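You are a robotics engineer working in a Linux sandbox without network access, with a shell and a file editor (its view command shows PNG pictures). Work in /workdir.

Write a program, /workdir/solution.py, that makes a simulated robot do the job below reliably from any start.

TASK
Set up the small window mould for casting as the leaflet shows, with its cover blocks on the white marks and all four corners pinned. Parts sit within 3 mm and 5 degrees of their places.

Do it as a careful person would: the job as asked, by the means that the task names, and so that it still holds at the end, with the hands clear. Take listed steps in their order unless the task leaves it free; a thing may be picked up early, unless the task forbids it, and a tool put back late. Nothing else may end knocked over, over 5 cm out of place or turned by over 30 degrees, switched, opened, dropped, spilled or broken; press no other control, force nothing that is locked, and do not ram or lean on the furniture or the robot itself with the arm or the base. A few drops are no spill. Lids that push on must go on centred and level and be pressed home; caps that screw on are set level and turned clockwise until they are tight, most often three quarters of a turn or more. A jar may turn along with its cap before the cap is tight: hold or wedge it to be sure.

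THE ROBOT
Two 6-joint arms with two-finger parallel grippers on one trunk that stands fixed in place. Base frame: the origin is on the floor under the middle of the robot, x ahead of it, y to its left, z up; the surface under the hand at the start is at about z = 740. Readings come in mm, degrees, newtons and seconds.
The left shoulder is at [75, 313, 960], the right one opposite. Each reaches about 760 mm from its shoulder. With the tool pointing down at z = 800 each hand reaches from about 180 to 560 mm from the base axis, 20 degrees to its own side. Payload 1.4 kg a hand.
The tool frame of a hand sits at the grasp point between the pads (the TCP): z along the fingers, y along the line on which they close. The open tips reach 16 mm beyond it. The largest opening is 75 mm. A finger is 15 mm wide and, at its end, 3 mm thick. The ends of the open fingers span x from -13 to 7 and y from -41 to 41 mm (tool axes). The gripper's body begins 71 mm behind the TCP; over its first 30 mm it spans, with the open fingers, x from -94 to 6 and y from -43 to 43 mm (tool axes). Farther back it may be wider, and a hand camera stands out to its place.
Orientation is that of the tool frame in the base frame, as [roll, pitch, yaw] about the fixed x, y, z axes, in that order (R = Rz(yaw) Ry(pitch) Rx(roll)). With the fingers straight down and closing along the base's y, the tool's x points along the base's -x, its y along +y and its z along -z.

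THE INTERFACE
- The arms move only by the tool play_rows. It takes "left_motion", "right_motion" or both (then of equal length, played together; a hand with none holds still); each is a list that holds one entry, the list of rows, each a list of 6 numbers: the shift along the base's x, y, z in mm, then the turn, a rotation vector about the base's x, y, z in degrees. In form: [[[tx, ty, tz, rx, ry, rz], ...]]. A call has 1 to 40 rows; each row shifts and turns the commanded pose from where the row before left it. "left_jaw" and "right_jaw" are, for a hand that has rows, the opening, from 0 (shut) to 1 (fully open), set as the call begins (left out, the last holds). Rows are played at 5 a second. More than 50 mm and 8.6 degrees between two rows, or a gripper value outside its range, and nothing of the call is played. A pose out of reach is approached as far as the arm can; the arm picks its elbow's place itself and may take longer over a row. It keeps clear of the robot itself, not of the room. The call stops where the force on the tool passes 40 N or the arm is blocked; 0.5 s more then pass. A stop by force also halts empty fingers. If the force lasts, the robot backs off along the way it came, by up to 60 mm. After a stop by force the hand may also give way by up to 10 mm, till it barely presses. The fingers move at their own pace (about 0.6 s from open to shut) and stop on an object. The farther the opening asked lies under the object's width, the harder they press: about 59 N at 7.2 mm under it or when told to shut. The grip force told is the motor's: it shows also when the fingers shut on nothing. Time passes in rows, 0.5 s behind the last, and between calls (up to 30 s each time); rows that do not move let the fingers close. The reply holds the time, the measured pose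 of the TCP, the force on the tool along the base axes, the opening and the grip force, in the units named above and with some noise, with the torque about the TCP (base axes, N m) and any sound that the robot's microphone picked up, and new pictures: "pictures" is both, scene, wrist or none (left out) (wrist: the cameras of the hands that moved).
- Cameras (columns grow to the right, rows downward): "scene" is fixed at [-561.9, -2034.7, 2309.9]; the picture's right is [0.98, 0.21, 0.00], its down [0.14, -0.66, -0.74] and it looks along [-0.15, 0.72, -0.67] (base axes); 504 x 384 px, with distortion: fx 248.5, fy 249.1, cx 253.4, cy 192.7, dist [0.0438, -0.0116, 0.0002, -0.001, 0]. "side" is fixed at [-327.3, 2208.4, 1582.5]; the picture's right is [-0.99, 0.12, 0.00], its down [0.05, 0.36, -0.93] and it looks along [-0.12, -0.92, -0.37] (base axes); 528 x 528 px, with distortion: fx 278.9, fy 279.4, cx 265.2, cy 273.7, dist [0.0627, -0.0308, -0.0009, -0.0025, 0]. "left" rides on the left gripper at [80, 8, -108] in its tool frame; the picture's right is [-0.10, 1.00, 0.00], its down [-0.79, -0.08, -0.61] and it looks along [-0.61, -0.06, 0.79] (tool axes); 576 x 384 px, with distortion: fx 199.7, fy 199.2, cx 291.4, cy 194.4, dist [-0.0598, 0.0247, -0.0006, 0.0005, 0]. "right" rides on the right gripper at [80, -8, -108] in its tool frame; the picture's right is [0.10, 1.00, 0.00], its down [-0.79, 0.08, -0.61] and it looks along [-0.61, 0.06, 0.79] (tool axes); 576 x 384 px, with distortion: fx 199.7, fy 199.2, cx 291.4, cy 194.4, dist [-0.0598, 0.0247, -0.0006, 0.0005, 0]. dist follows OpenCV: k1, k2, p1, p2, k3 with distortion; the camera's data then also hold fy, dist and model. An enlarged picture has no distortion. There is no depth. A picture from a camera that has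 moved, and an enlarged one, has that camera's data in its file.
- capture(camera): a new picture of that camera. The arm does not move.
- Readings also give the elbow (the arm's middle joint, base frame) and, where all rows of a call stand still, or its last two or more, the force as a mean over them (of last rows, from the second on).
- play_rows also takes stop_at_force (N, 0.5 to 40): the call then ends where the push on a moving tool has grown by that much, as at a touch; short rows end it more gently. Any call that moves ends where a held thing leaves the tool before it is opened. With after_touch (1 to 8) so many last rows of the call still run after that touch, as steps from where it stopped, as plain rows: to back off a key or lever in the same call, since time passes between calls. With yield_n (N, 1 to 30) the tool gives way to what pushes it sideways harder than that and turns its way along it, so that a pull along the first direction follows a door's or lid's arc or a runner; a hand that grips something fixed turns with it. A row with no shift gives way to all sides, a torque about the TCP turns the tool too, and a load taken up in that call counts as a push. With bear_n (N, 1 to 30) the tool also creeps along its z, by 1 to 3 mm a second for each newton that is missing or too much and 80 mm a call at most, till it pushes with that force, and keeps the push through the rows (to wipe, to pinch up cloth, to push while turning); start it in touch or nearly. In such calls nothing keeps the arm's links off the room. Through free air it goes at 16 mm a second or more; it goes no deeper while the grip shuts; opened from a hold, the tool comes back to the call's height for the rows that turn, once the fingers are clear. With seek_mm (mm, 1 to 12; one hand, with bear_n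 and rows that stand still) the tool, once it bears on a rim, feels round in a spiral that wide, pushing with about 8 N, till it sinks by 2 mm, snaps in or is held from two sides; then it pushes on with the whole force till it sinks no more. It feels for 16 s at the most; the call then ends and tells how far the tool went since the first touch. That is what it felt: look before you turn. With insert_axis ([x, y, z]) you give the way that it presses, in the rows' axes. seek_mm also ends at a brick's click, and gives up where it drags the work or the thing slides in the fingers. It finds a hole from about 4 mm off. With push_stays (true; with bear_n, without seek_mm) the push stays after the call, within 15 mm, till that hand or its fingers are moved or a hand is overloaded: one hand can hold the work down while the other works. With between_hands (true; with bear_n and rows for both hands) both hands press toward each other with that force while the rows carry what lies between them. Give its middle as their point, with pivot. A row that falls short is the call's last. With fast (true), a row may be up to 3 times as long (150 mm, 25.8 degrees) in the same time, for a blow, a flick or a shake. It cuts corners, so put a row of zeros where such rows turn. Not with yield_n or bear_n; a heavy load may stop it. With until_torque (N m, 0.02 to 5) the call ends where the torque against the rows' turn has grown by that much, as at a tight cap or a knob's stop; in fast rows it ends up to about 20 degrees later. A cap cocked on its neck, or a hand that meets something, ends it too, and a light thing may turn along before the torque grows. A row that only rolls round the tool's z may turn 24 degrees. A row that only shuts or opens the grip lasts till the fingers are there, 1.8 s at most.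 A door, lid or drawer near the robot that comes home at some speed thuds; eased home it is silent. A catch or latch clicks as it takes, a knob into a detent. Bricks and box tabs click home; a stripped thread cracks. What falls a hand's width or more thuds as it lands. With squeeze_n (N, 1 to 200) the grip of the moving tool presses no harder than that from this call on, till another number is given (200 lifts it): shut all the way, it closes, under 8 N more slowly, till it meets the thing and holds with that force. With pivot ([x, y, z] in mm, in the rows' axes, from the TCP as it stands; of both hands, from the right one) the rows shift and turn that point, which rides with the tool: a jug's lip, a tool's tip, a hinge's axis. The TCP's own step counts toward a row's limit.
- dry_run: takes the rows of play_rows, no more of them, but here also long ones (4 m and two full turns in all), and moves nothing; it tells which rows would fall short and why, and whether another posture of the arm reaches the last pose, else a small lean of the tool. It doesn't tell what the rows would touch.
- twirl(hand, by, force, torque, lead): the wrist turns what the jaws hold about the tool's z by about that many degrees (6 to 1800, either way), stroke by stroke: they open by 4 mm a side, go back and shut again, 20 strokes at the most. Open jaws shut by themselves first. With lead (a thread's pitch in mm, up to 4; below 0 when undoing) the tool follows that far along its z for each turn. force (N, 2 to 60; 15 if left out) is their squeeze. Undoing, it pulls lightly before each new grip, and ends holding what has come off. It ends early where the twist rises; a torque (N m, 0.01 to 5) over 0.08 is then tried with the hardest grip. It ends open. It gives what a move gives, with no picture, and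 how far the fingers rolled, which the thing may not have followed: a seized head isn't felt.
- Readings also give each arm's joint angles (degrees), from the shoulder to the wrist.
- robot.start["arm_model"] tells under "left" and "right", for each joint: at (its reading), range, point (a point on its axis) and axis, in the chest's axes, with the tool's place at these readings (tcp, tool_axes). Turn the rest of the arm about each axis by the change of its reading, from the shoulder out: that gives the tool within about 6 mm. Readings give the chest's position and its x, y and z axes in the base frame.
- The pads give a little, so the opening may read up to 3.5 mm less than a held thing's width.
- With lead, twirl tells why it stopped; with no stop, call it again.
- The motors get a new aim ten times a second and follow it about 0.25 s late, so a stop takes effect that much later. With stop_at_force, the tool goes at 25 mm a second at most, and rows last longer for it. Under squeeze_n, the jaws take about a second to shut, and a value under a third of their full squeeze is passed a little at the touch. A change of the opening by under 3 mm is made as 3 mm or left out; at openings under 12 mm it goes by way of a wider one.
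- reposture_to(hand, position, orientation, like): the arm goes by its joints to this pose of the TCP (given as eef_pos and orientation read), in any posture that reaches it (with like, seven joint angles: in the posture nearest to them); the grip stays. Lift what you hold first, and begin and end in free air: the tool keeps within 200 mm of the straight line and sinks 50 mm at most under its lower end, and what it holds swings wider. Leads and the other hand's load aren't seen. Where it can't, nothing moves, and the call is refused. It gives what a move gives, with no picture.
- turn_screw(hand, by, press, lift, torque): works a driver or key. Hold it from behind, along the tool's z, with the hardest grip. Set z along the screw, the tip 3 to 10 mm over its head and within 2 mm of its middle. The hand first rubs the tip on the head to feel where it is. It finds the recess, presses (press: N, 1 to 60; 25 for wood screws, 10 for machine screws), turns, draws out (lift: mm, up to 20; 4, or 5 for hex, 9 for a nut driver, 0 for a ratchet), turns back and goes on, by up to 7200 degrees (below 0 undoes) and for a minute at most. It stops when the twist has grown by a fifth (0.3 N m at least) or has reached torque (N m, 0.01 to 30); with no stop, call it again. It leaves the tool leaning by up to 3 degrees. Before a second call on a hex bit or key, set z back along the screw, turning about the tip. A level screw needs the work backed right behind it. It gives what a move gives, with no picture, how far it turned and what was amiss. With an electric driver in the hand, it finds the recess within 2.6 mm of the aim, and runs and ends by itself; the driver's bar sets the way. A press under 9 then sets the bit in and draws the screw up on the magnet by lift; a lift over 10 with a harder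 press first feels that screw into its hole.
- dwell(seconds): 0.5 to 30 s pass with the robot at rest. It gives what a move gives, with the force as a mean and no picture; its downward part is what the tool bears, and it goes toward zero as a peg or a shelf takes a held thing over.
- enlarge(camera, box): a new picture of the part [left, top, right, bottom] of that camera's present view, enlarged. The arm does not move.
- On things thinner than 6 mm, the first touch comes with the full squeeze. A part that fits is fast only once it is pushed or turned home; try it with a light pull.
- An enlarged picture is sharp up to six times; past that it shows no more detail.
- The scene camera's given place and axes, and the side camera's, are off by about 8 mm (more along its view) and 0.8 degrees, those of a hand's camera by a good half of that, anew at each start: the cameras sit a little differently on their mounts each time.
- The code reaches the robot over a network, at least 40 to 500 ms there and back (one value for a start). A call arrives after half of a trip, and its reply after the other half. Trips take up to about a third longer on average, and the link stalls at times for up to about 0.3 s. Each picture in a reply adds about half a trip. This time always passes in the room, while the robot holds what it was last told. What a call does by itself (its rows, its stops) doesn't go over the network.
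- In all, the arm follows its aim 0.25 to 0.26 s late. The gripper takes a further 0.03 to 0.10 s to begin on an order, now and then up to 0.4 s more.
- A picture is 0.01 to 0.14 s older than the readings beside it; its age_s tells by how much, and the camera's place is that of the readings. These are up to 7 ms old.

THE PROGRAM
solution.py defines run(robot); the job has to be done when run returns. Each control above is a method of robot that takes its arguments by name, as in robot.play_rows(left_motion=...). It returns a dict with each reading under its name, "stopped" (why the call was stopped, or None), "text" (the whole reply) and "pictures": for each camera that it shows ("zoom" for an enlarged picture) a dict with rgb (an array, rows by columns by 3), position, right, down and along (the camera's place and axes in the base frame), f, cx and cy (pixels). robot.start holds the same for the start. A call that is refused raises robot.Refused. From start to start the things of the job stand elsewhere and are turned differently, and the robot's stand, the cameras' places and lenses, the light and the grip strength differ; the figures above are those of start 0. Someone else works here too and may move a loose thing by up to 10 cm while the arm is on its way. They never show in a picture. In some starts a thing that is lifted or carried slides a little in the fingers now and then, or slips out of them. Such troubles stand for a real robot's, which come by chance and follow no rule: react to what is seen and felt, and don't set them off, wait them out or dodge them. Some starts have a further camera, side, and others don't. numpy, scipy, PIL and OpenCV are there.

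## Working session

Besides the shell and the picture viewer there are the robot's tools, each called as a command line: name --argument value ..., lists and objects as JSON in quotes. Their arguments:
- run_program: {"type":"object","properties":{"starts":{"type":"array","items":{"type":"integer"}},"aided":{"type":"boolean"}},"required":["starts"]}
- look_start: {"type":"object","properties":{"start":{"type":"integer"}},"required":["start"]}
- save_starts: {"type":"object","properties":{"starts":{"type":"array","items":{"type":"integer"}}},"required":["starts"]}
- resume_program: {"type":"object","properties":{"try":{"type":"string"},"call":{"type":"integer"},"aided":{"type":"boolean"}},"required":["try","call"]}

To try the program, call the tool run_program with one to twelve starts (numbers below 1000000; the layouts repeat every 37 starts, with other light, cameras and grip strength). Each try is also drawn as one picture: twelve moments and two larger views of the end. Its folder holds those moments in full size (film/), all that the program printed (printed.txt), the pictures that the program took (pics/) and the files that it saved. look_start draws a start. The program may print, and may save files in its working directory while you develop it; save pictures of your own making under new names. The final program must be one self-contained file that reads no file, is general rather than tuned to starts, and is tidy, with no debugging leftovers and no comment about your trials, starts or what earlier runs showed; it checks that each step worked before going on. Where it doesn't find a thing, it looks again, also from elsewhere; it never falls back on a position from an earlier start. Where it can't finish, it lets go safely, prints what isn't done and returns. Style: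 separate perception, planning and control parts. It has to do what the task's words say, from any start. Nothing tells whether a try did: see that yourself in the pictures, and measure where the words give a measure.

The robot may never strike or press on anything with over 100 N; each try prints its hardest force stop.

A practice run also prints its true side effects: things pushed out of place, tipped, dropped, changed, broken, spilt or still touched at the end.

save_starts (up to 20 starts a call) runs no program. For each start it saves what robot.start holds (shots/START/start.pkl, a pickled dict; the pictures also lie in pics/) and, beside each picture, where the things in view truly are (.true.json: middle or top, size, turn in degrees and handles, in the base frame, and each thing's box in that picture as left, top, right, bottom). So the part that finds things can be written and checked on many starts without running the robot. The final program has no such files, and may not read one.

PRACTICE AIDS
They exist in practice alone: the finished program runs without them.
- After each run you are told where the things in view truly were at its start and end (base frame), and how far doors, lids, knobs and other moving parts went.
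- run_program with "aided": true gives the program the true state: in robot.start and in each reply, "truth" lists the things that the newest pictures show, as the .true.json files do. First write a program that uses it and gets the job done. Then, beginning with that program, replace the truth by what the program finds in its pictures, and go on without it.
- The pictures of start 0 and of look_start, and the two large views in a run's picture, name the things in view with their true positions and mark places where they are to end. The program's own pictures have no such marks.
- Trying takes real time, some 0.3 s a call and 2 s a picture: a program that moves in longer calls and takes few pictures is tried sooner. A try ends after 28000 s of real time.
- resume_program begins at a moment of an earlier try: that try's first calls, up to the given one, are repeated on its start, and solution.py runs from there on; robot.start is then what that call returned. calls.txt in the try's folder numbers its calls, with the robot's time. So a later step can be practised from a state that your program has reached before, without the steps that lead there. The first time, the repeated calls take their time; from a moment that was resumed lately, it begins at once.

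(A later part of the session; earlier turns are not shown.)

```bash
cd /workdir; wc -l src/*.py; cat src/i_plan.py
```

```text
   108 src/a_geometry.py
   115 src/b_shape.py
   163 src/c_parts.py
   218 src/d_arm.py
   190 src/e_edges.py
   279 src/f_shots.py
   227 src/g_chart.py
   155 src/h_room.py
   412 src/i_plan.py
   180 src/j_control.py
   260 src/k_scout.py
   383 src/l_job.py
  2690 total

# ============================================================================ planning: grasps and moves

Move = collections.namedtuple('Move', 'risk hand thing grasp start end entry goal stroke onward', defaults=[None, None])
Move.__doc__ = """A hand takes a thing from pose start to pose end, which it first meets at the height `entry`.

If there is a stroke, the thing then goes on along the bench.
If there is an onward Move, the end is in the air and the other hand takes over there.
"""
Stroke = collections.namedtuple('Stroke', 'motion pushed')
Stroke.__doc__ = """A held thing's level motion in the world, and the thing that it pushes along if it serves as a rake."""
Stand = collections.namedtuple('Stand', 'pose entry goal stroke risks symmetry')
Stand.__doc__ = """A pose in which a thing is or could be, and for each hand and grasp its risk and the symmetry to use."""

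LEAD = 35.0         # the empty hand comes and goes this far along its fingers
HOVER = 12.0        # a held thing is measured this high above where it first meets the mould
MOVE_RISK = 3.0     # what any move counts, on the scale of the risks below
TIP_CORNERS = np.array([(6, 0, 15.5, 1), (-6.5, 0, 15.5, 1)])
HAND_CORNERS = np.array([(x, y, z, 1) for x, wide, z in ((-94, 43, -68), (-92, 43, -52), (102, 10, -113)) for y in (wide, -wide)])


def clears(kind, grasp):
    """Whether the open hand stays clear of the thing itself."""
    balls = hand_balls(grasp.width + JAW_PLAY)
    return (kind.shape.distance(carry(grasp.tool, balls[:, :3])) - balls[:, 3]).min() > 2


@functools.cache
def usable_grasps(kind, handles=False):
    return [grasp for grasp in kind.grasps + kind.handles * handles if clears(kind, grasp)]


def tip_heights(tools, widths):
    """The height of the lowest corner of the open fingertips."""
    return (tools[..., 2, :] @ TIP_CORNERS.T).min(-1) - np.abs(tools[..., 2, 1]) * (widths / 2 + 2.5)


def tool_risks(hand, room, kg, tools, widths, rise, slop=0.0):
    """The risk of bringing the hand to each tool pose, opened for the width, and lifting a load from there.

    A fingertip may just brush the table, and other things by `slop` mm.
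    Without a room, this is a quick and hopeful estimate from the arm's reach.
    """
    lowest = np.minimum(tip_heights(tools, widths) + 2, (tools[:, 2] @ HAND_CORNERS.T).min(1)) - TABLE
    index, risks = np.flatnonzero((tools[:, 2, 2] < -0.35) & (lowest > 1)), np.full(len(tools), np.inf)
    tools, widths, tight = tools[index], widths[index], np.exp(-lowest[index] / 1.8)
    spare = hand.model.slack(hand.model.rough_joints(tools)) + 1
    for poses in (tools, tools @ shift(z=-LEAD), moved(tools, rise * Z)) if room else ():
        for width in np.unique(widths):
            some = np.flatnonzero((spare > 1.5) & (tight < 0.65) & (widths == width))
            if len(some):
                qs = hand.model.joints(poses[some])
                sag = gravity_torques(qs, [(5, kg, FLANGE[:3, 3])]) / hand.STIFFNESS
                spare[some] = np.minimum.reduce([spare[some], hand.model.slack(qs), slack(qs - sag) + 1])
                balls = hand_balls(width + JAW_PLAY)
                gaps = room.gaps(poses[some], balls, cap=12, floor=False) + slop
                tight[some] += np.exp(-np.maximum(np.minimum(gaps, body_gaps(hand.side, qs - sag, balls, 12)), 0) / 1.8)
    risk = 4 * tight + 3 * np.exp(-np.maximum(spare, 0) / 3) + 1 + tools[:, 2, 2]
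    risks[index] = np.where((spare > 1.5) & (tight < 0.65), risk, np.inf)
    return risks


def nips(thing, hand, room, slop, count=20):
    """The best rough grasps of a small thing where it lies: askew, with tilted jaws, or by its near edge."""
    kind, grasps, tools = thing.kind, [], []
    corners, middle = carry(thing.pose, kind.painted.corners), carry(thing.pose, kind.middle)
    heading = np.degrees(np.arctan2(*(middle - hand.model.shoulder_place)[1::-1]))
    for yaw, lean, spin, short in itertools.product((0, 9, -9, 20, -20, 40, -40, 65, -65, 90, -90), (0, 20, 38, 48, 53, 56, 58, 60, 62),
                                                    (0, 15, -15, 30, -30, 42, -42, 55, -55), (0, 3, 6)):
        R = tool_turn(heading + yaw, lean) @ rot('z', spin)
        across = (corners - middle) @ R[:, 1]
        width = 2 * round(np.ptp(across) / 2)
        tool = frame(R, middle + R[:, 1] * (across.min() + across.max()) / 2) @ shift(0.5, 0, -12.5 - short)
        raised = max(corners[:, 2].min() - tip_heights(tool, width), 0)
        tools.append(shift(z=raised) @ tool)
        grasps.append(Grasp(inv(thing.pose) @ tools[-1], width, True, 3.5 + width / 10 + short / 2.5 + raised / 2 + 3 * abs(R[2, 1])))
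    risks = tool_risks(hand, room, kind.kg, np.array(tools), np.array([grasp.width for grasp in grasps]), HOVER, slop)
    order = np.argsort(risks + [grasp.cost for grasp in grasps])[:np.isfinite(risks).sum()]
    return list(itertools.islice((grasps[i] for i in order if clears(kind, grasps[i])), count))


def free_places(kind, rest, room, is_bare, rng, count):
    """Random poses in which a thing could be set down to rest so, on the bench or on the mould's plate."""
    size = 40 * count
    places = np.c_[rng.uniform((-130 if kind.small else -190, -520), (370, 520), (size, 2)), np.zeros(size)]
    yaws = np.where(rng.uniform(size=size) < 0.5, rng.uniform(0, 360, size), 90 * rng.integers(4, size=size))
    rest = shift(*-carry(rest, kind.centre)[:2]) @ rest
    poses = np.array([flat(*place, yaw) @ rest for place, yaw in zip(places, yaws)])
    feet = (poses[:, :2, :3] @ kind.outline.T + poses[:, :2, 3:]).transpose(0, 2, 1)
    on_plate = (np.abs(feet) < PLATE - 4).all((1, 2))
    poses[~on_plate, 2, 3] += TABLE
    free = room.gaps(moved(poses, 12 * Z), held_balls(kind, IDENTITY), cap=13) > 11.5
    return poses[free & (on_plate | (is_bare(feet).mean(1) > 0.8))][:count]


def entry_of(thing):
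    """How far a thing has to rise to come clear of what it rests in."""
    if is_standing_pin(thing):
        return PIN.entry
    in_mould = any(norm(thing.centre - carry(goal, thing.kind.centre)) < 20 for goal in thing.kind.goals)
    return thing.kind.entry if in_mould else 6.0


def obstacle_over(thing, others, lowest):
    """One of the others that the thing would meet on rising straight up, from `lowest` mm above its pose on."""
    for rise, other in itertools.product(np.arange(lowest, entry_of(thing) + HOVER, 6), others):
        if other is not thing and other.centre[2] > thing.centre[2] + lowest - 25 * (lowest == 0):
            least = 5 if lowest == 0 and other.goal is None else 0.5
            if distances_between(Thing(thing.kind, shift(z=rise) @ thing.pose), other).min() < least:
                return other
    return None


def least_risky(moves):
    return min((move for move in moves if move and np.isfinite(move.risk)), key=lambda move: move.risk, default=None)


class Transport:
    """The ways in which the hands could take one thing from where it is to other Stands.

    Grasps like those of the shunned Moves count as riskier.
    """

    def __init__(self, scout, thing, shunned=(), slop=0, nipping=False, grasps=None):
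        self.scout, self.thing, self.hands, self.slop = scout, thing, scout.hands, slop
        self.rooms = [scout.room(hand, thing, PARKED) for hand in self.hands]
        self.grasps = grasps or usable_grasps(thing.kind) + [
            grasp for hand, room in zip(self.hands, self.rooms) if nipping for grasp in nips(thing, hand, room, slop)]
        self.tools, self.widths, self.rough, costs = (np.array(column) for column in zip(*self.grasps))
        self.costs = np.tile(MOVE_RISK + costs, (2, 1))
        for move in (move for move in shunned if move.thing.kind is thing.kind):
            alike = norm(self.tools[:, :3, :3] - move.grasp.tool[:3, :3], axis=(1, 2)) < 0.3
            self.costs[self.hands.index(move.hand)] += 0.3 + 1.2 * alike
        self.start = self.stand(thing.pose, entry_of(thing))

    @property
    def awkwardness(self):
        """The least risk of picking the thing up."""
        return (self.start.risks + self.costs).min() - MOVE_RISK

    def stand(self, pose, entry, goal=None, chosen=True, rooms=None, stroke=None):
        kind = self.thing.kind
        chosen = np.broadcast_to(chosen & ~(self.rough & (goal is not None)), self.costs.shape)
        risks = np.where(chosen, 0, np.inf)[:, None].repeat(len(kind.symmetries), 1)
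        for place in [pose] if stroke is None else [pose, *way(pose, stroke.motion @ pose, pace=60)]:
            tools = place @ kind.symmetries[:, None] @ self.tools
            for row, hand, room in zip(risks, self.hands, rooms or self.rooms):
                some = np.nonzero(np.isfinite(row))
                found = tool_risks(hand, room, kind.kg, tools[some], self.widths[some[1]], entry + HOVER, self.slop * (place is self.thing.pose))
                row[some] = np.maximum(row[some], found)
        return Stand(pose, entry, goal, stroke, risks.min(1), risks.argmin(1))

    def move(self, start, end):
        """The least risky Move from Stand to Stand."""
        risks = start.risks + end.risks + self.costs
        h, g = np.unravel_index(np.argmin(risks), risks.shape)
        poses = (stand.pose @ self.thing.kind.symmetries[stand.symmetry[h, g]] for stand in (start, end))
        return Move(risks[h, g], self.hands[h], self.thing, self.grasps[g], *poses, end.entry, end.goal, end.stroke)

    def by_way_of(self, spots, start, end, chosen, direct):
        """The first Move on the safest way from Stand to Stand, on which the thing may be set down at spots and taken anew.

        Spots are rated hopefully until they come to lie on the best way. Returns None if there is no way.
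        """
        stands = [self.stand(*spot, chosen=chosen, rooms=(None, None)) for spot in spots] + [end]
        risks = np.array([stand.risks for stand in stands])
        toll = np.array([norm(pose[:2, 3]) / 400 + (entry == 0) for pose, entry in spots])
        unchecked, last = np.r_[np.ones(len(spots), bool), False], len(spots)
        for count in range(200 if spots else 0):
            left = np.r_[np.full(last, np.inf), 0]
            for _ in range(4):
                onward = (risks + left[:, None, None]).min(0) + self.costs
                left[:-1] = (risks[:-1] + onward).min((1, 2)) + toll + unchecked[:-1] * count / 8
            totals = (start.risks + self.costs + risks).min((1, 2)) + left
            chain = [np.argmin(totals if direct else totals[:-1])]
            if not np.isfinite(totals[chain[0]]):
                return None
            while chain[-1] != last:
                chain.append(np.argmin((risks[chain[-1]] + self.costs + risks).min((1, 2)) + left))
            if not unchecked[chain].any():
                return self.move(start, stands[chain[0]])._replace(risk=totals[chain[0]])
            for k in (k for k in chain if unchecked[k]):
                stands[k] = self.stand(*spots[k], chosen=chosen)
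                risks[k], unchecked[k] = stands[k].risks, False
        return None

    def roundabout(self, start, goal, direct=True, aside=False):
        """The first Move on a way to the goal that leads over other places, or None. `aside` keeps these off the plate."""
        kind, scout, end = self.thing.kind, self.scout, self.stand(goal, self.thing.kind.entry, goal)
        if np.isinf(start.risks.min() + end.risks.min()):
            return None
        spots = [(other, kind.entry) for other in scout.open_goals(kind) if other is not goal and kind.shape.endless and not aside]
        for rests, chosen in ((kind.rests[:1], np.isfinite(start.risks) | np.isfinite(end.risks)), (kind.rests, True)):
            for rest in rests:
                places = free_places(kind, rest, self.rooms[0], scout.is_bare, scout.rng, 500 // len(rests))
                spots += [(pose, 0.0) for pose in places if not aside or (np.abs(pose[:2, 3]) > PLATE).any()]
            move = self.by_way_of(spots, start, end, chosen, direct and not aside)
            if move:
                return move
        return None

    def handover(self, goal):
        """A Move in which one hand lifts and turns a toppled thing, for the other to take it and stand it up; or None."""
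        rng, kind, offers = self.scout.rng, self.thing.kind, []
        for place, yaw, roll in rng.uniform(((-90, -90, 140), (0, 0, 0), (20, 20, 20)), ((120, 90, 220), (360,) * 3, (70,) * 3), (600, 3, 3)):
            pose = frame(rot('z', yaw[0]) @ rot('x', roll[0]), place)
            air = self.stand(pose, 0.0, rooms=(None, None))
            giving, taking = (self.start.risks + air.risks + self.costs).min(1), (air.risks + self.costs)[:, ~self.rough].min(1)
            offers += [(giving[h] + taking[1 - h], h, pose) for h in (0, 1)]
        for risk, h, pose in sorted(offers, key=lambda offer: offer[0])[:12]:
            giver, gives = self.hands[h], (np.arange(2) == h)[:, None]
            lift = self.move(self.start, self.stand(pose, 0.0, chosen=gives))
            if np.isfinite(lift.risk):
                beside = self.scout.room(self.hands[1 - h], self.thing, giver.model.joints(lift.end @ lift.grasp.tool))
                air = self.stand(pose, 0.0, chosen=~gives & ~self.rough, rooms=(beside, beside))
                onward = self.roundabout(air, goal, direct=False)
                if onward:
                    return lift._replace(onward=onward)
        return None


# ============================================================================ planning: what is out of reach

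def slides_freely(kind, room, pose, motion, gap):
    """Whether a thing can go along the bench and stay `gap` mm from the obstacles, or no nearer than it is at first."""
    gaps = room.gaps(np.array([pose, *way(pose, motion @ pose, pace=12)]), held_balls(kind, IDENTITY), cap=gap, floor=False)
    return gaps.min() > gaps[0] - 1 and gaps[-1] > gap - 1


def plan_drag(scout, thing, goal, shunned):
    """A Move that drags a thing over the bench to where it can be lifted to its goal; or None."""
    kind, offers = thing.kind, []
    lifts, drags = Transport(scout, thing, shunned), Transport(scout, thing, shunned, grasps=usable_grasps(kind, handles=True))
    end = lifts.stand(goal, kind.entry, goal)
    for x, y, turn in scout.rng.uniform((-130, -220, -45), (20, 220, 45), (1500, 3)) * scout.rng.uniform(0.3, 1, (1500, 1)):
        motion = shift(*thing.centre) @ flat(x, y, 0, turn) @ shift(*-thing.centre)
        if len(offers) < 60 and slides_freely(kind, lifts.rooms[0], thing.pose, motion, 10):
            onward = lifts.move(lifts.stand(motion @ thing.pose, entry_of(thing)), end).risk
            offers.append((onward + norm((x, y, 2 * turn)) / 150, motion))
    moves = []
    for risk, motion in sorted(offers, key=lambda offer: offer[0])[:12]:
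        stand = drags.stand(thing.pose, -HOVER, stroke=Stroke(motion, None))
        move = drags.move(stand._replace(risks=0), stand)
        moves.append(move._replace(risk=move.risk + risk))
    return least_risky(moves)


class Raking:
    """Plans how a long part, held as a rake, draws in a small thing that would be hard to pick up once it is due."""

    HARD, HOPELESS = 4.5, 9.0
    GAP = 11.0      # the rake comes down this far behind the thing

    def __init__(self, scout, thing):
        earlier = STEPS[:STEPS.index(thing.kind)]
        self.scout, self.thing, self.later = scout, thing, copy.copy(scout)
        self.later.things = [t for t in scout.things if t.kind not in (*earlier, thing.kind)]
        self.later.things += [Thing(kind, goal) for kind in earlier for goal in kind.goals]
        self.shoulder = min((hand.model.shoulder_place for hand in scout.hands), key=lambda place: norm(place - thing.centre))
        self.awkwardness = self.awkwardness_at(thing.pose)

    @property
    def needed(self):
        return self.awkwardness > self.HARD and self.remoteness(self.thing.pose) > 0 and not is_standing_pin(self.thing)

    def awkwardness_at(self, pose):
        return min(Transport(self.later, Thing(self.thing.kind, pose)).awkwardness, self.HOPELESS)

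    def remoteness(self, pose):
        """A risk that grows with how far out the thing would lie."""
        return max(norm((carry(pose, self.thing.kind.centre) - self.shoulder)[:2]) - 600, 0) / 20

    def random_stroke(self, kind):
        """A pose in which a rake of this kind has its low end behind the thing, and its Stroke from there."""
        rng, points = self.scout.rng, carry(self.thing.pose, self.thing.kind.outline)
        side, (slant, tilt, overshoot, length) = rng.choice((1, -1)), rng.uniform((5, 2, 10, 35), (95, 12, 35, 150))
        push, outward = (turn_towards(self.shoulder - self.thing.centre) @ rot('z', side * slant) @ np.diag([1, side, 1])).T[:2]
        turn = turn_towards(outward) @ rot('y', tilt) @ rot('z', rng.choice((0, 180)))
        blade = kind.outline @ turn.T
        blade = blade[blade[:, 2] < blade[:, 2].min() + 12]
        place = (push * ((points @ push).min() - (blade @ push).max() - self.GAP) + Z * (TABLE - blade[:, 2].min())
                 + outward * ((points @ outward).max() - (blade @ outward).max() + overshoot))
        return frame(turn, place), Stroke(shift(*length * push), self.thing)

    def outcomes(self, stroke):
        """The two likeliest poses of the thing after a stroke, which turns it square to the rake."""
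        thing, travel = self.thing, stroke.motion[:3, 3]
        push, lengthwise = unit(travel), thing.pose[:3, np.ptp(thing.kind.outline, axis=0).argmax()]
        rear, turn = (carry(thing.pose, thing.kind.outline) @ push).min(), wrap(yaw_of(turn_towards(push) @ turn_towards(lengthwise).T), 90)
        poses = [nudged(thing.pose, thing.centre, (0, 0, 0, 0, 0, by)) for by in (turn, turn - 90 * np.sign(turn))]
        return [moved(pose, travel + push * (rear - self.GAP - (carry(pose, thing.kind.outline) @ push).min())) for pose in poses]

    def plan(self, rake, shunned):
        """The Move of the best stroke with this rake, its risk counting what is then left to do; None if none helps."""
        kind, thing, moves = rake.kind, self.thing, []
        ways = Transport(self.scout, rake, shunned, grasps=[g for g in usable_grasps(kind, handles=True) if not g.rough])
        room = Room([(t.pose, t.kind.boxes) for t in self.scout.things if t not in (rake, thing)])
        strokes = [(pose, stroke) for pose, stroke in (self.random_stroke(kind) for _ in range(900))
                   if room.gaps(np.array([pose, *way(pose, stroke.motion @ pose, pace=15)]), held_balls(kind, IDENTITY), 5, False).min() > 4
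                   and slides_freely(thing.kind, room, thing.pose, stroke.motion, 8)]
        for pose, stroke in sorted(strokes, key=lambda entry: self.remoteness(entry[1].motion @ thing.pose)):
            if len(moves) < 40 and np.isfinite(ways.move(ways.start, ways.stand(pose, 18, rooms=(None, None), stroke=stroke)).risk):
                left = np.dot((0.7, 0.3), [self.awkwardness_at(pose) + self.remoteness(pose) for pose in self.outcomes(stroke)])
                if left < self.awkwardness + self.remoteness(thing.pose) - 1:
                    move = ways.move(ways.start, ways.stand(pose, 18, stroke=stroke))
                    moves.append(move._replace(risk=move.risk + 2 * left))
        return least_risky(moves)


# ============================================================================ planning: what to do next

class Planner:
    """Chooses the next Move in the room that a Scout keeps."""

    def __init__(self, scout):
        self.scout, self.shunned = scout, []

    def next_move(self, kind, only=None):
        """A Move towards filling the goals of a kind, or None. What is in the way is taken away first.

        Only if nothing else helps may the fingers brush what lies beside the thing.
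        """
        goals, loose = self.scout.open_goals(kind), [t for t in self.scout.all_of(kind) if t.goal is None]
        others = [t for t in self.scout.things if t.kind in STEPS and (t.goal is None or STEPS.index(t.kind) > STEPS.index(kind))]
        blocking = [t for t in (obstacle_over(Thing(kind, goal), others, 0) for goal in goals) if t]
        uncovered = [t for t in loose if obstacle_over(t, others, 3) is None]
        due = [t for t in loose if t is only] or blocking or [t for t in loose if any(t.bound_for is goal for goal in goals)]
        thing = (due or uncovered or loose)[0]
        for _ in range(3):
            cover = obstacle_over(thing, others, 3)
            thing, due = (cover, [cover]) if cover else (thing, due)
        free = [goal for goal in goals if obstacle_over(Thing(kind, goal), [t for t in others if t is not thing], 0) is None]
        for slop in (0, 3, 7):
            if thing.kind is not kind or not free:
                move = self.detour(thing, thing.kind.goals[0] if thing.goal is None else thing.goal, slop, aside=True)
            else:
                move = (due and self.towards([thing], [goal for goal in free if goal is thing.bound_for], slop)
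                        or due and self.towards([thing], free, slop) or self.towards(uncovered, free, slop))
            if move:
                return move
        return None

    def towards(self, things, goals, slop):
        """The next Move that one of the things makes towards one of the goals: the hardest goal first, if all can be filled."""
        easy, options = 2 * MOVE_RISK + 2, []
        for thing in things if goals else ():
            ways = Transport(self.scout, thing, self.shunned, slop)
            options.append([(ways.move(ways.start, ways.stand(goal, thing.kind.entry, goal)), ways.awkwardness) for goal in goals])
        direct = [min(column, key=lambda option: (min(option[0].risk, easy), option[1]))[0] for column in zip(*options)]
        for move in sorted(direct, key=lambda move: move.risk * (1 if len(things) < len(goals) else -1)):
            best = move if move.risk <= easy else self.detour(move.thing, move.goal, slop)
            if best:
                move.thing.bound_for = move.goal
                return best
        return None

    def detour(self, thing, goal, slop, aside=False):
        """The first Move on any way to the goal, or None."""
        ways = Transport(self.scout, thing, self.shunned, slop)
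        if thing.kind.small and not is_standing_pin(thing) and ways.awkwardness > 6:
            ways = Transport(self.scout, thing, self.shunned, slop, nipping=True)
        toppled = thing.kind in (LONG_WALL, SHORT_WALL) and lean_of(thing.pose) > 20
        move = ways.roundabout(ways.start, goal, aside=aside) or (ways.handover(goal) if toppled else None)
        if thing.kind is FRAME and not aside and not slop and thing.centre[2] < 7 and (move is None or move.risk > 12):
            return least_risky([move, plan_drag(self.scout, thing, goal, self.shunned)])
        return move

    def retreat(self, hand, width, origin):
        """A Move that rids the hand of what it holds, best at the pose `origin` if that is given; or None."""
        scout, thing, kind = self.scout, hand.held, hand.held.kind
        ways = Transport(scout, thing, grasps=[Grasp(inv(hand.grip), width, True, 0)])
        spots = [] if origin is None else [(-3, origin, entry_of(Thing(kind, origin)))]
        for rest in kind.lies:
            spots += [(0, pose, 0.0) for pose in free_places(kind, rest, ways.rooms[0], scout.is_bare, scout.rng, 150)]
        h, moves = scout.hands.index(hand), []
        chosen = (np.arange(2) == h)[:, None]
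        hopes = [toll + ways.stand(pose, entry, None, chosen, (None, None)).risks.min() + norm(pose[:3, 3] - thing.centre) / 300
                 for toll, pose, entry in spots]
        for i in np.argsort(hopes)[:30]:
            _, pose, entry = spots[i]
            end = ways.stand(pose, entry, None, chosen)
            pose = pose @ kind.symmetries[end.symmetry[h, 0]]
            moves.append(Move(hopes[i] + end.risks.min(), hand, thing, ways.grasps[0], thing.pose, pose, entry, None))
        return least_risky(moves)


def drift(thing, point):
    """How far, sideways, a part in the mould has a point of it from where its goal would have it."""
    return (carry(thing.pose @ inv(thing.goal), point) - point) * (1, 1, 0)


def way_in(move, things):
    """The poses through which a held thing goes down into its place, from the one at which it is measured.

    Long walls lean on their dowels from inside, which leaves the most room between them. A short wall
    has a millimetre to spare, so it dips one end in first and feels along to the long wall with it.
    """
    kind, end = move.thing.kind, move.end
    walls = {k: [t for t in things if t.kind is k and t.goal is not None] for k in (LONG_WALL, SHORT_WALL)}
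    top = shift(z=move.entry + HOVER)
    if move.goal is None:
        return np.array([top @ end, end])
    if kind is LONG_WALL:
        return np.array([top @ end, shift(z=6) @ end, end @ shift(y=1.2)])
    if kind is SHORT_WALL:
        end = shift(*np.mean([drift(wall, end[:3, 3]) for wall in walls[LONG_WALL]], axis=0)) @ end
        dips = [(-3, 65, 3), (-3, 50, 3), (1.5, 50, 3), (2.5, 50, 3), (2, 44, 0.5), (0, 38, 0), (0, 0, 0)]
        return np.array([end @ frame(rot('y', tilt), (x, 0, z)) for x, z, tilt in dips])
    if kind is PIN:
        wall = min(walls[SHORT_WALL], key=lambda wall: norm(wall.centre - end[:3, 3]))
        end = shift(*drift(wall, end[:3, 3])) @ end
    return np.array([top @ end, end])
```

```bash
cd /workdir; cat src/l_job.py
```

```text
# ============================================================================ the job: moving the parts

def is_slanting(tool):
    """Whether the hand's camera looks so flatly along the bench that it can't tell how far away a thing is."""
    return tool[2, 2] * 0.8 - tool[2, 0] * 0.6 > -0.4


class Worker(Scout):
    """Carries out Moves, and measures by sight before, during and after each."""

    def __init__(self, robot):
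        super().__init__(robot)
        self.move = None

    def inspect(self, hand, thing):
        """Looks closely at a thing; at both ends of a long one, to learn where it lies along its length and which way round."""
        self.take_turn(hand)
        kind = thing.kind
        for _ in range(3):
            before, axes = thing.centre, rot('z', yaw_of(thing.pose))
            cov = spread_of((15 if kind.shape.endless else 3, 3, 0.3, 0.3, 0.3, 6 if kind.small else 2), axes)
            cov = self.sight(self.look_at(hand, thing), thing, cov, None if kind.small else rival_poses(thing, (0, -12, 12, -25, 25)))
            if doubt(cov) < 4 and norm(thing.centre - before) < 8:
                return

    def widest_jaw(self, hand, thing, tool, width):
        """The widest useful opening with which the fingers come to and go from this pose."""
        room, near = self.room(hand, thing), np.array([tool @ shift(z=-lead) for lead in (0, LEAD / 2, LEAD)])
        gaps = {jaw: room.gaps(near, hand_balls(jaw)).min() for jaw in width + JAW_PLAY + np.array([0, 4, 9])}
        return max(jaw for jaw, gap in gaps.items() if gap > min(gaps[width + JAW_PLAY], 5) - 0.5)

    def approach(self, move, ready):
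        """Takes the hand to the pose `ready`, measures the thing from there and returns the tool's pose on it."""
        hand, thing = move.hand, move.thing
        self.go(hand, hand.joints(hand.within_reach(ready)))
        hand.settle(ready, tries=1)
        shot = self.look(hand, thing.features if thing.kind.small else ())
        if thing.kind.small:
            cov = spread_of((0.8 if is_slanting(ready) else 3, 3, 0.3, 0.3, 0.3, 8), turn_towards(thing.centre - shot.camera[:3, 3]))
        else:
            cov = spread_of((1, 3, 0.3, 0.3, 0.3, 1), rot('z', yaw_of(thing.pose)))
        self.sight(shot, thing, cov)
        hand.believe(shot.camera)
        return thing.pose @ move.grasp.tool

    def pick(self, move):
        hand, thing, grasp = move.hand, move.thing, move.grasp
        jaw = self.widest_jaw(hand, thing, move.start @ grasp.tool, grasp.width)
        hand.set_jaw(jaw)
        tool = self.approach(move, move.start @ grasp.tool @ shift(z=-LEAD))
        hand.settle(tool @ shift(z=-0.7 * LEAD), tolerance=1.5, tries=2)
        hand.glide(way(tool @ shift(z=-0.7 * LEAD), tool))
        rise = entry_of(thing) + HOVER
        if not hand.close_on(thing, grasp):
            self.let_go(hand, jaw)
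            raise Missing(thing)
        if self.other(hand).held:
            return self.take_over(hand, tool)
        lift = np.array([tool] * 3 + list(way(tool, shift(z=rise) @ tool)))
        hand.glide(lift, hand.weight * np.maximum(1 - np.arange(1, len(lift) + 1) / 4, 0), rest=4)

    def take_over(self, hand, tool):
        """Shifts the weight of what both hands hold to this one, and takes the other away."""
        giver = self.other(hand)
        last, shares = giver.tool, np.linspace(0, hand.weight, 5)
        hand.glide(np.array([tool] * 5), shares[::-1], rest=3)
        giver.glide(np.array([last] * 5), shares, rest=3)
        self.let_go(giver, giver.opening + 2 * JAW_PLAY)
        self.park(giver)

    def sight_held(self, shot, hand, cov, starts=None):
        """Measures what the hand holds, which may have slid or turned between the pads. Returns None if that fails."""
        thing = hand.held
        with contextlib.suppress(Missing):
            return self.sight(shot, thing, cov, starts, least=0.75)
        with contextlib.suppress(Missing):
            return self.sight(shot, thing, 2 * cov, slipped_poses(thing, hand.tool) if thing.kind.small else starts, least=0.58)

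    def size_up(self, hand, slack):
        """Measures how the held thing sits in the fingers, with the other camera too if the hand's own is not enough.

        slack scales how far it may have slid.
        """
        thing, other = hand.held, self.other(hand)
        shot = self.look(hand, thing.features if thing.kind.small else ())
        if thing.kind.shape.endless:
            return
        A, camera_cov, shot.cov = adjoint(shift(*-thing.centre) @ shot.camera), shot.cov, np.zeros((6, 6))
        prior = slack ** 2 * spread_of((1.3, 0.6, 1.6, 1, 2, 1) if thing.kind.small else (4, 1, 3, 1.5, 4, 1.5), hand.tool[:3, :3])
        own = self.sight_held(shot, hand, prior)
        cov = (prior if own is None else own) + A @ camera_cov @ A.T
        if doubt(cov) > 0.9 + 0.5 * thing.kind.small or slack > 1.5 or norm(step(hand.tool @ hand.grip, thing.pose)) > 6:
            hand.grip = inv(hand.tool) @ thing.pose
            shot, cov = self.look_at(other, thing, cov, (300, 430), 70), 1.5 * cov + spread_of([0.5 * slack] * 6)
            others = self.sight_held(shot, hand, cov, rival_poses(thing, (0, -8, 8), turned=False))
            self.park(other)
            if others is None and own is None:
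                raise Trouble(f'a {thing.kind.name} sits wrongly in the fingers')
        hand.grip = inv(hand.tool) @ thing.pose

    def arrive(self, hand, pose):
        self.go(hand, hand.joints(hand.within_reach(pose)))
        if norm(hand.settle(pose, tolerance=1.5, tries=2)[:3]) > 16:
            hand.adrift = True
            raise Trouble(f'something holds up the {hand.side} hand')

    def lookout(self, hand, hover):
        """A tool pose, if possible `hover` itself, from which nothing hides a small held thing from the hand's camera."""
        back, kind = -hover[:3, 2], hand.held.kind
        poses = np.array([hover] + [moved(hover, unit(heading) * length) for length in (20, 40, 65) for heading in (Z, Z + back, back)])
        free = hand.reaches(poses, 3) & (self.room(hand).gaps(poses, self.balls(hand)) > 8)
        for pose in [hover, *poses[free]] if kind.small else ():
            eye, points = carry(pose, hand.model.seat[:3, 3]), carry(pose @ hand.grip, kind.outline)
            if not any(t.kind.shape.hides(carry(inv(t.pose), eye), carry(inv(t.pose), points), 3).any()
                       for t in self.things if t is not hand.held):
                return pose
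        return hover

    def tools_for(self, hand, poses):
        """The tool poses that take the held thing through these poses, ending higher if the fingers would touch down first."""
        tools, room, balls = poses @ inv(hand.grip), self.room(hand), hand_balls(hand.opening)
        for rise in np.arange(0, 15 if hand.held.kind is PIN else 5):
            ends = np.array([tools[0], shift(z=rise) @ tools[-1]])
            if room.gaps(ends, balls).min() > -0.5 and hand.reaches(ends).all():
                return np.array([*tools[:-1], ends[1]])
        raise Trouble(f'a {hand.held.kind.name} has slid too far in the fingers')

    def put(self, move):
        """Sets the held thing down. A part that has to be pressed home is let go only once it is seated."""
        hand, thing, kind = move.hand, move.thing, move.thing.kind
        poses, press = way_in(move, self.things), kind.press if move.goal is not None else min(kind.press, 1)
        for attempt in range(4):
            hover = lookout = poses[0] @ inv(hand.grip)
            if move.goal is not None:
                lookout = self.lookout(hand, hover)
                self.arrive(hand, lookout)
                self.size_up(hand, 1 + 0.6 * attempt)
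            tools = poses @ inv(hand.grip) if move.goal is None else self.tools_for(hand, poses)
            if move.goal is None or lookout is not hover:
                self.arrive(hand, tools[0])
                self.look(hand)
            hand.settle(tools[0], tries=3)
            seated = self.thread(hand, tools[-1], poses[-1]) if kind is PIN and move.goal is not None else self.lower(hand, tools, press)
            if seated or move.goal is None or (attempt and not press):
                break
            hand.glide(way(hand.tool, tools[0]), rest=4)
        else:
            raise Trouble(f'a {kind.name} does not go into its place')
        thing.pose = poses[-1]
        self.let_go(hand, self.widest_jaw(hand, thing, tools[-1], move.grasp.width))

    def thread(self, hand, last, seated):
        """Dips the point of a held pin lightly into its hole and, if it went in, presses it on to the tool pose `last`.

        Tells whether the pin is then about as deep as its pose `seated`.
        """
        above, dipped = (shift(z=PIN.entry + height) @ seated @ inv(hand.grip) for height in (5, -12))
        hand.settle(above, tolerance=0.8, tries=3)
        hand.glide(way(above, dipped, pace=1.5), rest=7)
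        if hand.tool[2, 3] > dipped[2, 3] + 7:
            return False
        home = any(self.lower(hand, np.array([hand.tool, last]), press) for press in (PIN.press, 2.5 * PIN.press))
        return home or hand.tool[2, 3] < last[2, 3] + 7

    def lower(self, hand, tools, press):
        """Takes the held thing down through the tool poses. Tells whether it got there."""
        if not press:
            hand.glide(way(*tools[:-1], shift(z=1) @ tools[-1]), rest=3)
            bias = hand.bias
            seated = hand.settle(shift(z=1) @ tools[-1], tries=4)[2] > -2.5
            hand.bias = hand.bias if seated else bias
            return seated
        hand.glide(way(*tools, pace=2), rest=6)
        hand.glide(np.array([tools[-1]] * 6), np.linspace(0, hand.weight + press, 6))
        seated = hand.tools(hand.q, hand.weight + press)[2, 3] < tools[-1][2, 3] + 2.5
        hand.glide(np.array([tools[-1]] * 4), np.linspace(hand.weight + press, hand.weight * seated, 4), rest=3)
        return seated

    def leeway(self, hand, poses):
        """For each pose, how far the hand's controller is from halting it before the trunk; very negative out of reach."""
        gaps, reached = np.full(len(poses), -99.0), hand.reaches(poses)
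        gaps[reached] = body_gaps(hand.side, hand.joints(poses)[reached], hand_balls(hand.opening), 10)
        return gaps

    def let_go(self, hand, jaw):
        hand.held = None
        hand.set_jaw(jaw)
        tool, back = hand.tool, -hand.tool[:3, 2]
        ways = [way(tool, moved(tool, LEAD * heading), pace=3.5) for heading in (back, unit(Z + back), Z)]
        poses = max(ways, key=lambda poses: min(self.leeway(hand, poses[-1:])[0], 0))
        hand.glide(poses, rest=4, dither=np.linspace(0.3, 1.2, len(poses)))

    def check(self, hand, thing, rise, close_by=False):
        """Measures a thing where it should rest; it may stand higher by about `rise`."""
        cov = spread_of((2.5, 2.5, rise, 0.7, 0.7, 5) if thing.kind.small else (2.5, 2.5, rise, rise / 2, rise / 2, 0.7))
        if thing.kind.small and close_by:
            with contextlib.suppress(Missing):
                cov = self.sight(self.look(hand, thing.features), thing, cov, least=0.7)
        for _ in range(2):
            if doubt(cov) > 0.9:
                cov = self.sight(self.look_at(hand, thing, cov), thing, cov, least=0.6 if thing.kind.small else 0.45)

    def carry_out(self, move):
        thing = move.thing
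        self.take_turn(move.hand)
        thing.pose, thing.goal, self.move = move.start, None, move
        self.pick(move)
        if move.onward:
            self.go(move.hand, move.hand.joints(move.end @ inv(move.hand.grip)))
            move.hand.settle(move.end @ inv(move.hand.grip), tolerance=1.5, tries=3)
            self.size_up(move.hand, 1)
            move = move.onward
            self.pick(move._replace(start=thing.pose))
            self.move = move._replace(start=move.end)
        self.put(move)
        if move.grasp.rough and thing.kind.small:
            self.identify(thing)
        else:
            self.check(move.hand, thing, 1.5 if move.entry and not thing.kind.shape.endless else 0.3, close_by=True)


class Job(Worker):
    """Builds up the mould in the leaflet's order, and sets right what goes wrong on the way."""

    MOST_SETBACKS = 18

    def __init__(self, robot):
        super().__init__(robot)
        self.planner, self.lost, self.doubtful = Planner(self), [], []
        self.setbacks = collections.Counter()

    def due_kind(self):
        return next((kind for kind in STEPS if self.open_goals(kind)), None)

    def lose(self, thing):
        if thing in self.things and not any(hand.held is thing for hand in self.hands):
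            self.things.remove(thing)
            self.lost.append(thing)
            self.phantoms.append(thing)

    def doubt_around(self, place, reach):
        """Notes the loosely seated parts that something at this place may have shifted."""
        self.doubtful += [t for t in self.things if t.goal is not None and not t.kind.press and t not in self.doubtful
                          and norm(carry(t.pose, t.kind.outline)[:, :2] - place[:2], axis=1).min() < reach]

    def judge(self, thing, goal, strict):
        """Books the thing as in its place if it is near enough, else as bound for it."""
        distance, angle = thing.misfit(goal)
        good = distance < (2.0 if strict else 2.7) and angle < (3.0 if strict else 4.2)
        if thing.kind is PIN:
            good = distance < 5 and angle < 8 and thing.pose[2, 3] < goal[2, 3] + (2.5 if strict else 3.5)
        thing.goal, thing.bound_for = goal if good else None, goal
        return good

    def back_off(self, hand):
        """Takes a hand that was stopped a little way into the open, and takes up its position anew."""
        balls, tool, room = self.balls(hand), hand.tool, self.room(hand)
        ways = [way(tool, shift(*25 * heading) @ tool) for heading in (Z, -tool[:3, 2], unit(Z + X), unit(Z - X), unit(Z + Y), unit(Z - Y), X)]
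        luck = self.rng.uniform(0, 1 + 4 * hand.halts, len(ways))
        merits = [np.minimum(room.gaps(poses, balls, cap=10), self.leeway(hand, poses)).mean() for poses in ways] + luck
        hand.halts += 1
        hand.glide(ways[np.argmax(merits)], rest=3)
        hand.resync()

    def free_hands(self):
        """Brings both hands, empty, into free air. What a hand still holds is set down, best where it came from."""
        for hand in self.hands:
            if hand.held and not hand.still_holds():
                thing, hand.held = hand.held, None
                self.lose(thing)
                self.doubt_around(thing.centre, thing.kind.radius + 60)
            if hand.adrift:
                self.doubt_around(hand.tool[:3, 3], 60)
                self.back_off(hand)
        for hand in sorted((hand for hand in self.hands if hand.held), key=lambda hand: hand is self.move.hand):
            if self.other(hand).held:
                self.let_go(hand, hand.opening + 2 * JAW_PLAY)
                continue
            self.take_turn(hand)
            origin, self.move = self.move.start, self.move._replace(start=None)
            move = self.planner.retreat(hand, self.move.grasp.width, origin)
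            if move is None:
                raise Trouble(f'there is no place for the {hand.held.kind.name} in the {hand.side} hand')
            self.put(move)
            self.identify(move.thing)

    def book_finds(self):
        """Books the loose parts of the due kind that turn out to be in an open place."""
        kind = self.due_kind()
        for thing in (thing for thing in self.all_of(kind) if thing.goal is None):
            goal = min(self.open_goals(kind), key=lambda goal: thing.misfit(goal)[0])
            if thing.misfit(goal)[0] < 5 and thing.bound_for is None:
                self.judge(thing, goal, strict=True)

    def review(self):
        """Looks for what is lost, and again at what may have shifted."""
        while self.lost:
            self.search_near(self.lost.pop())
            self.book_finds()
        while self.doubtful:
            thing = self.doubtful.pop()
            if thing.goal is not None and thing in self.things:
                hand = self.nearest_hands(thing.centre)[0]
                self.take_turn(hand)
                self.check(hand, thing, 0.3)
                self.judge(thing, thing.goal, strict=False)

    def advance(self, kind):
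        """Makes one move towards filling the goals of this kind."""
        loose = [thing for thing in self.all_of(kind) if thing.goal is None]
        if not loose:
            self.setbacks[kind] += 3
            if not self.recover(self.survey({}, True), kind):
                self.phantoms.clear()
            return self.book_finds()
        move = self.planner.next_move(kind)
        if move and (not move.thing.kind.small or is_slanting(move.start @ move.grasp.tool)):
            self.inspect(move.hand, move.thing)
            move = self.planner.next_move(kind, move.thing)
        if move is None:
            self.setbacks[kind] += 2
            for thing in loose:
                self.lose(thing)
            raise Trouble(f'no {kind.name} can be taken to its place')
        self.carry_out(move)
        if move.goal is not None and not self.judge(move.thing, move.goal, strict=self.setbacks[kind] < 2):
            raise Trouble(f'a {kind.name} is off its place')
        if move.thing.kind is ROD:
            self.doubt_around(move.thing.centre, 100)

    def work(self):
        """Goes on until all is done or one step has had too many setbacks."""
        for _ in range(120):
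            try:
                self.free_hands()
                self.review()
                self.move = None
                if self.due_kind() is None:
                    return
                self.advance(self.due_kind())
            except Trouble as trouble:
                print(trouble)
                self.setbacks[self.due_kind()] += 1
                if isinstance(trouble, Missing):
                    self.lose(trouble.thing)
                if self.move:
                    self.planner.shunned.append(self.move)
            if self.setbacks[self.due_kind()] > self.MOST_SETBACKS:
                return

    def leave(self):
        """Lets go of what is still held, as low as it can be put, and takes the hands clear."""
        with contextlib.suppress(Trouble):
            self.free_hands()
        for hand in self.hands:
            with contextlib.suppress(Trouble):
                if hand.held:
                    self.lower(hand, np.array([hand.tool, shift(z=TABLE - carry(hand.held.pose, hand.held.kind.outline)[:, 2].min()) @ hand.tool]), 1)
                    self.let_go(hand, hand.opening + 2 * JAW_PLAY)
        for hand in self.hands:
            with contextlib.suppress(Trouble):
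                self.park(hand)


def finish(job):
    job.work()
    job.leave()
    for kind in STEPS:
        if job.open_goals(kind):
            print(f'Not done: {len(job.open_goals(kind))} of {len(kind.goals)} x {kind.name}')


def run(robot):
    job = Job(robot)
    try:
        job.start_up()
    except Trouble as trouble:
        print(f'Not done: nothing is set up, as {trouble}')
        job.leave()
    else:
        finish(job)
```

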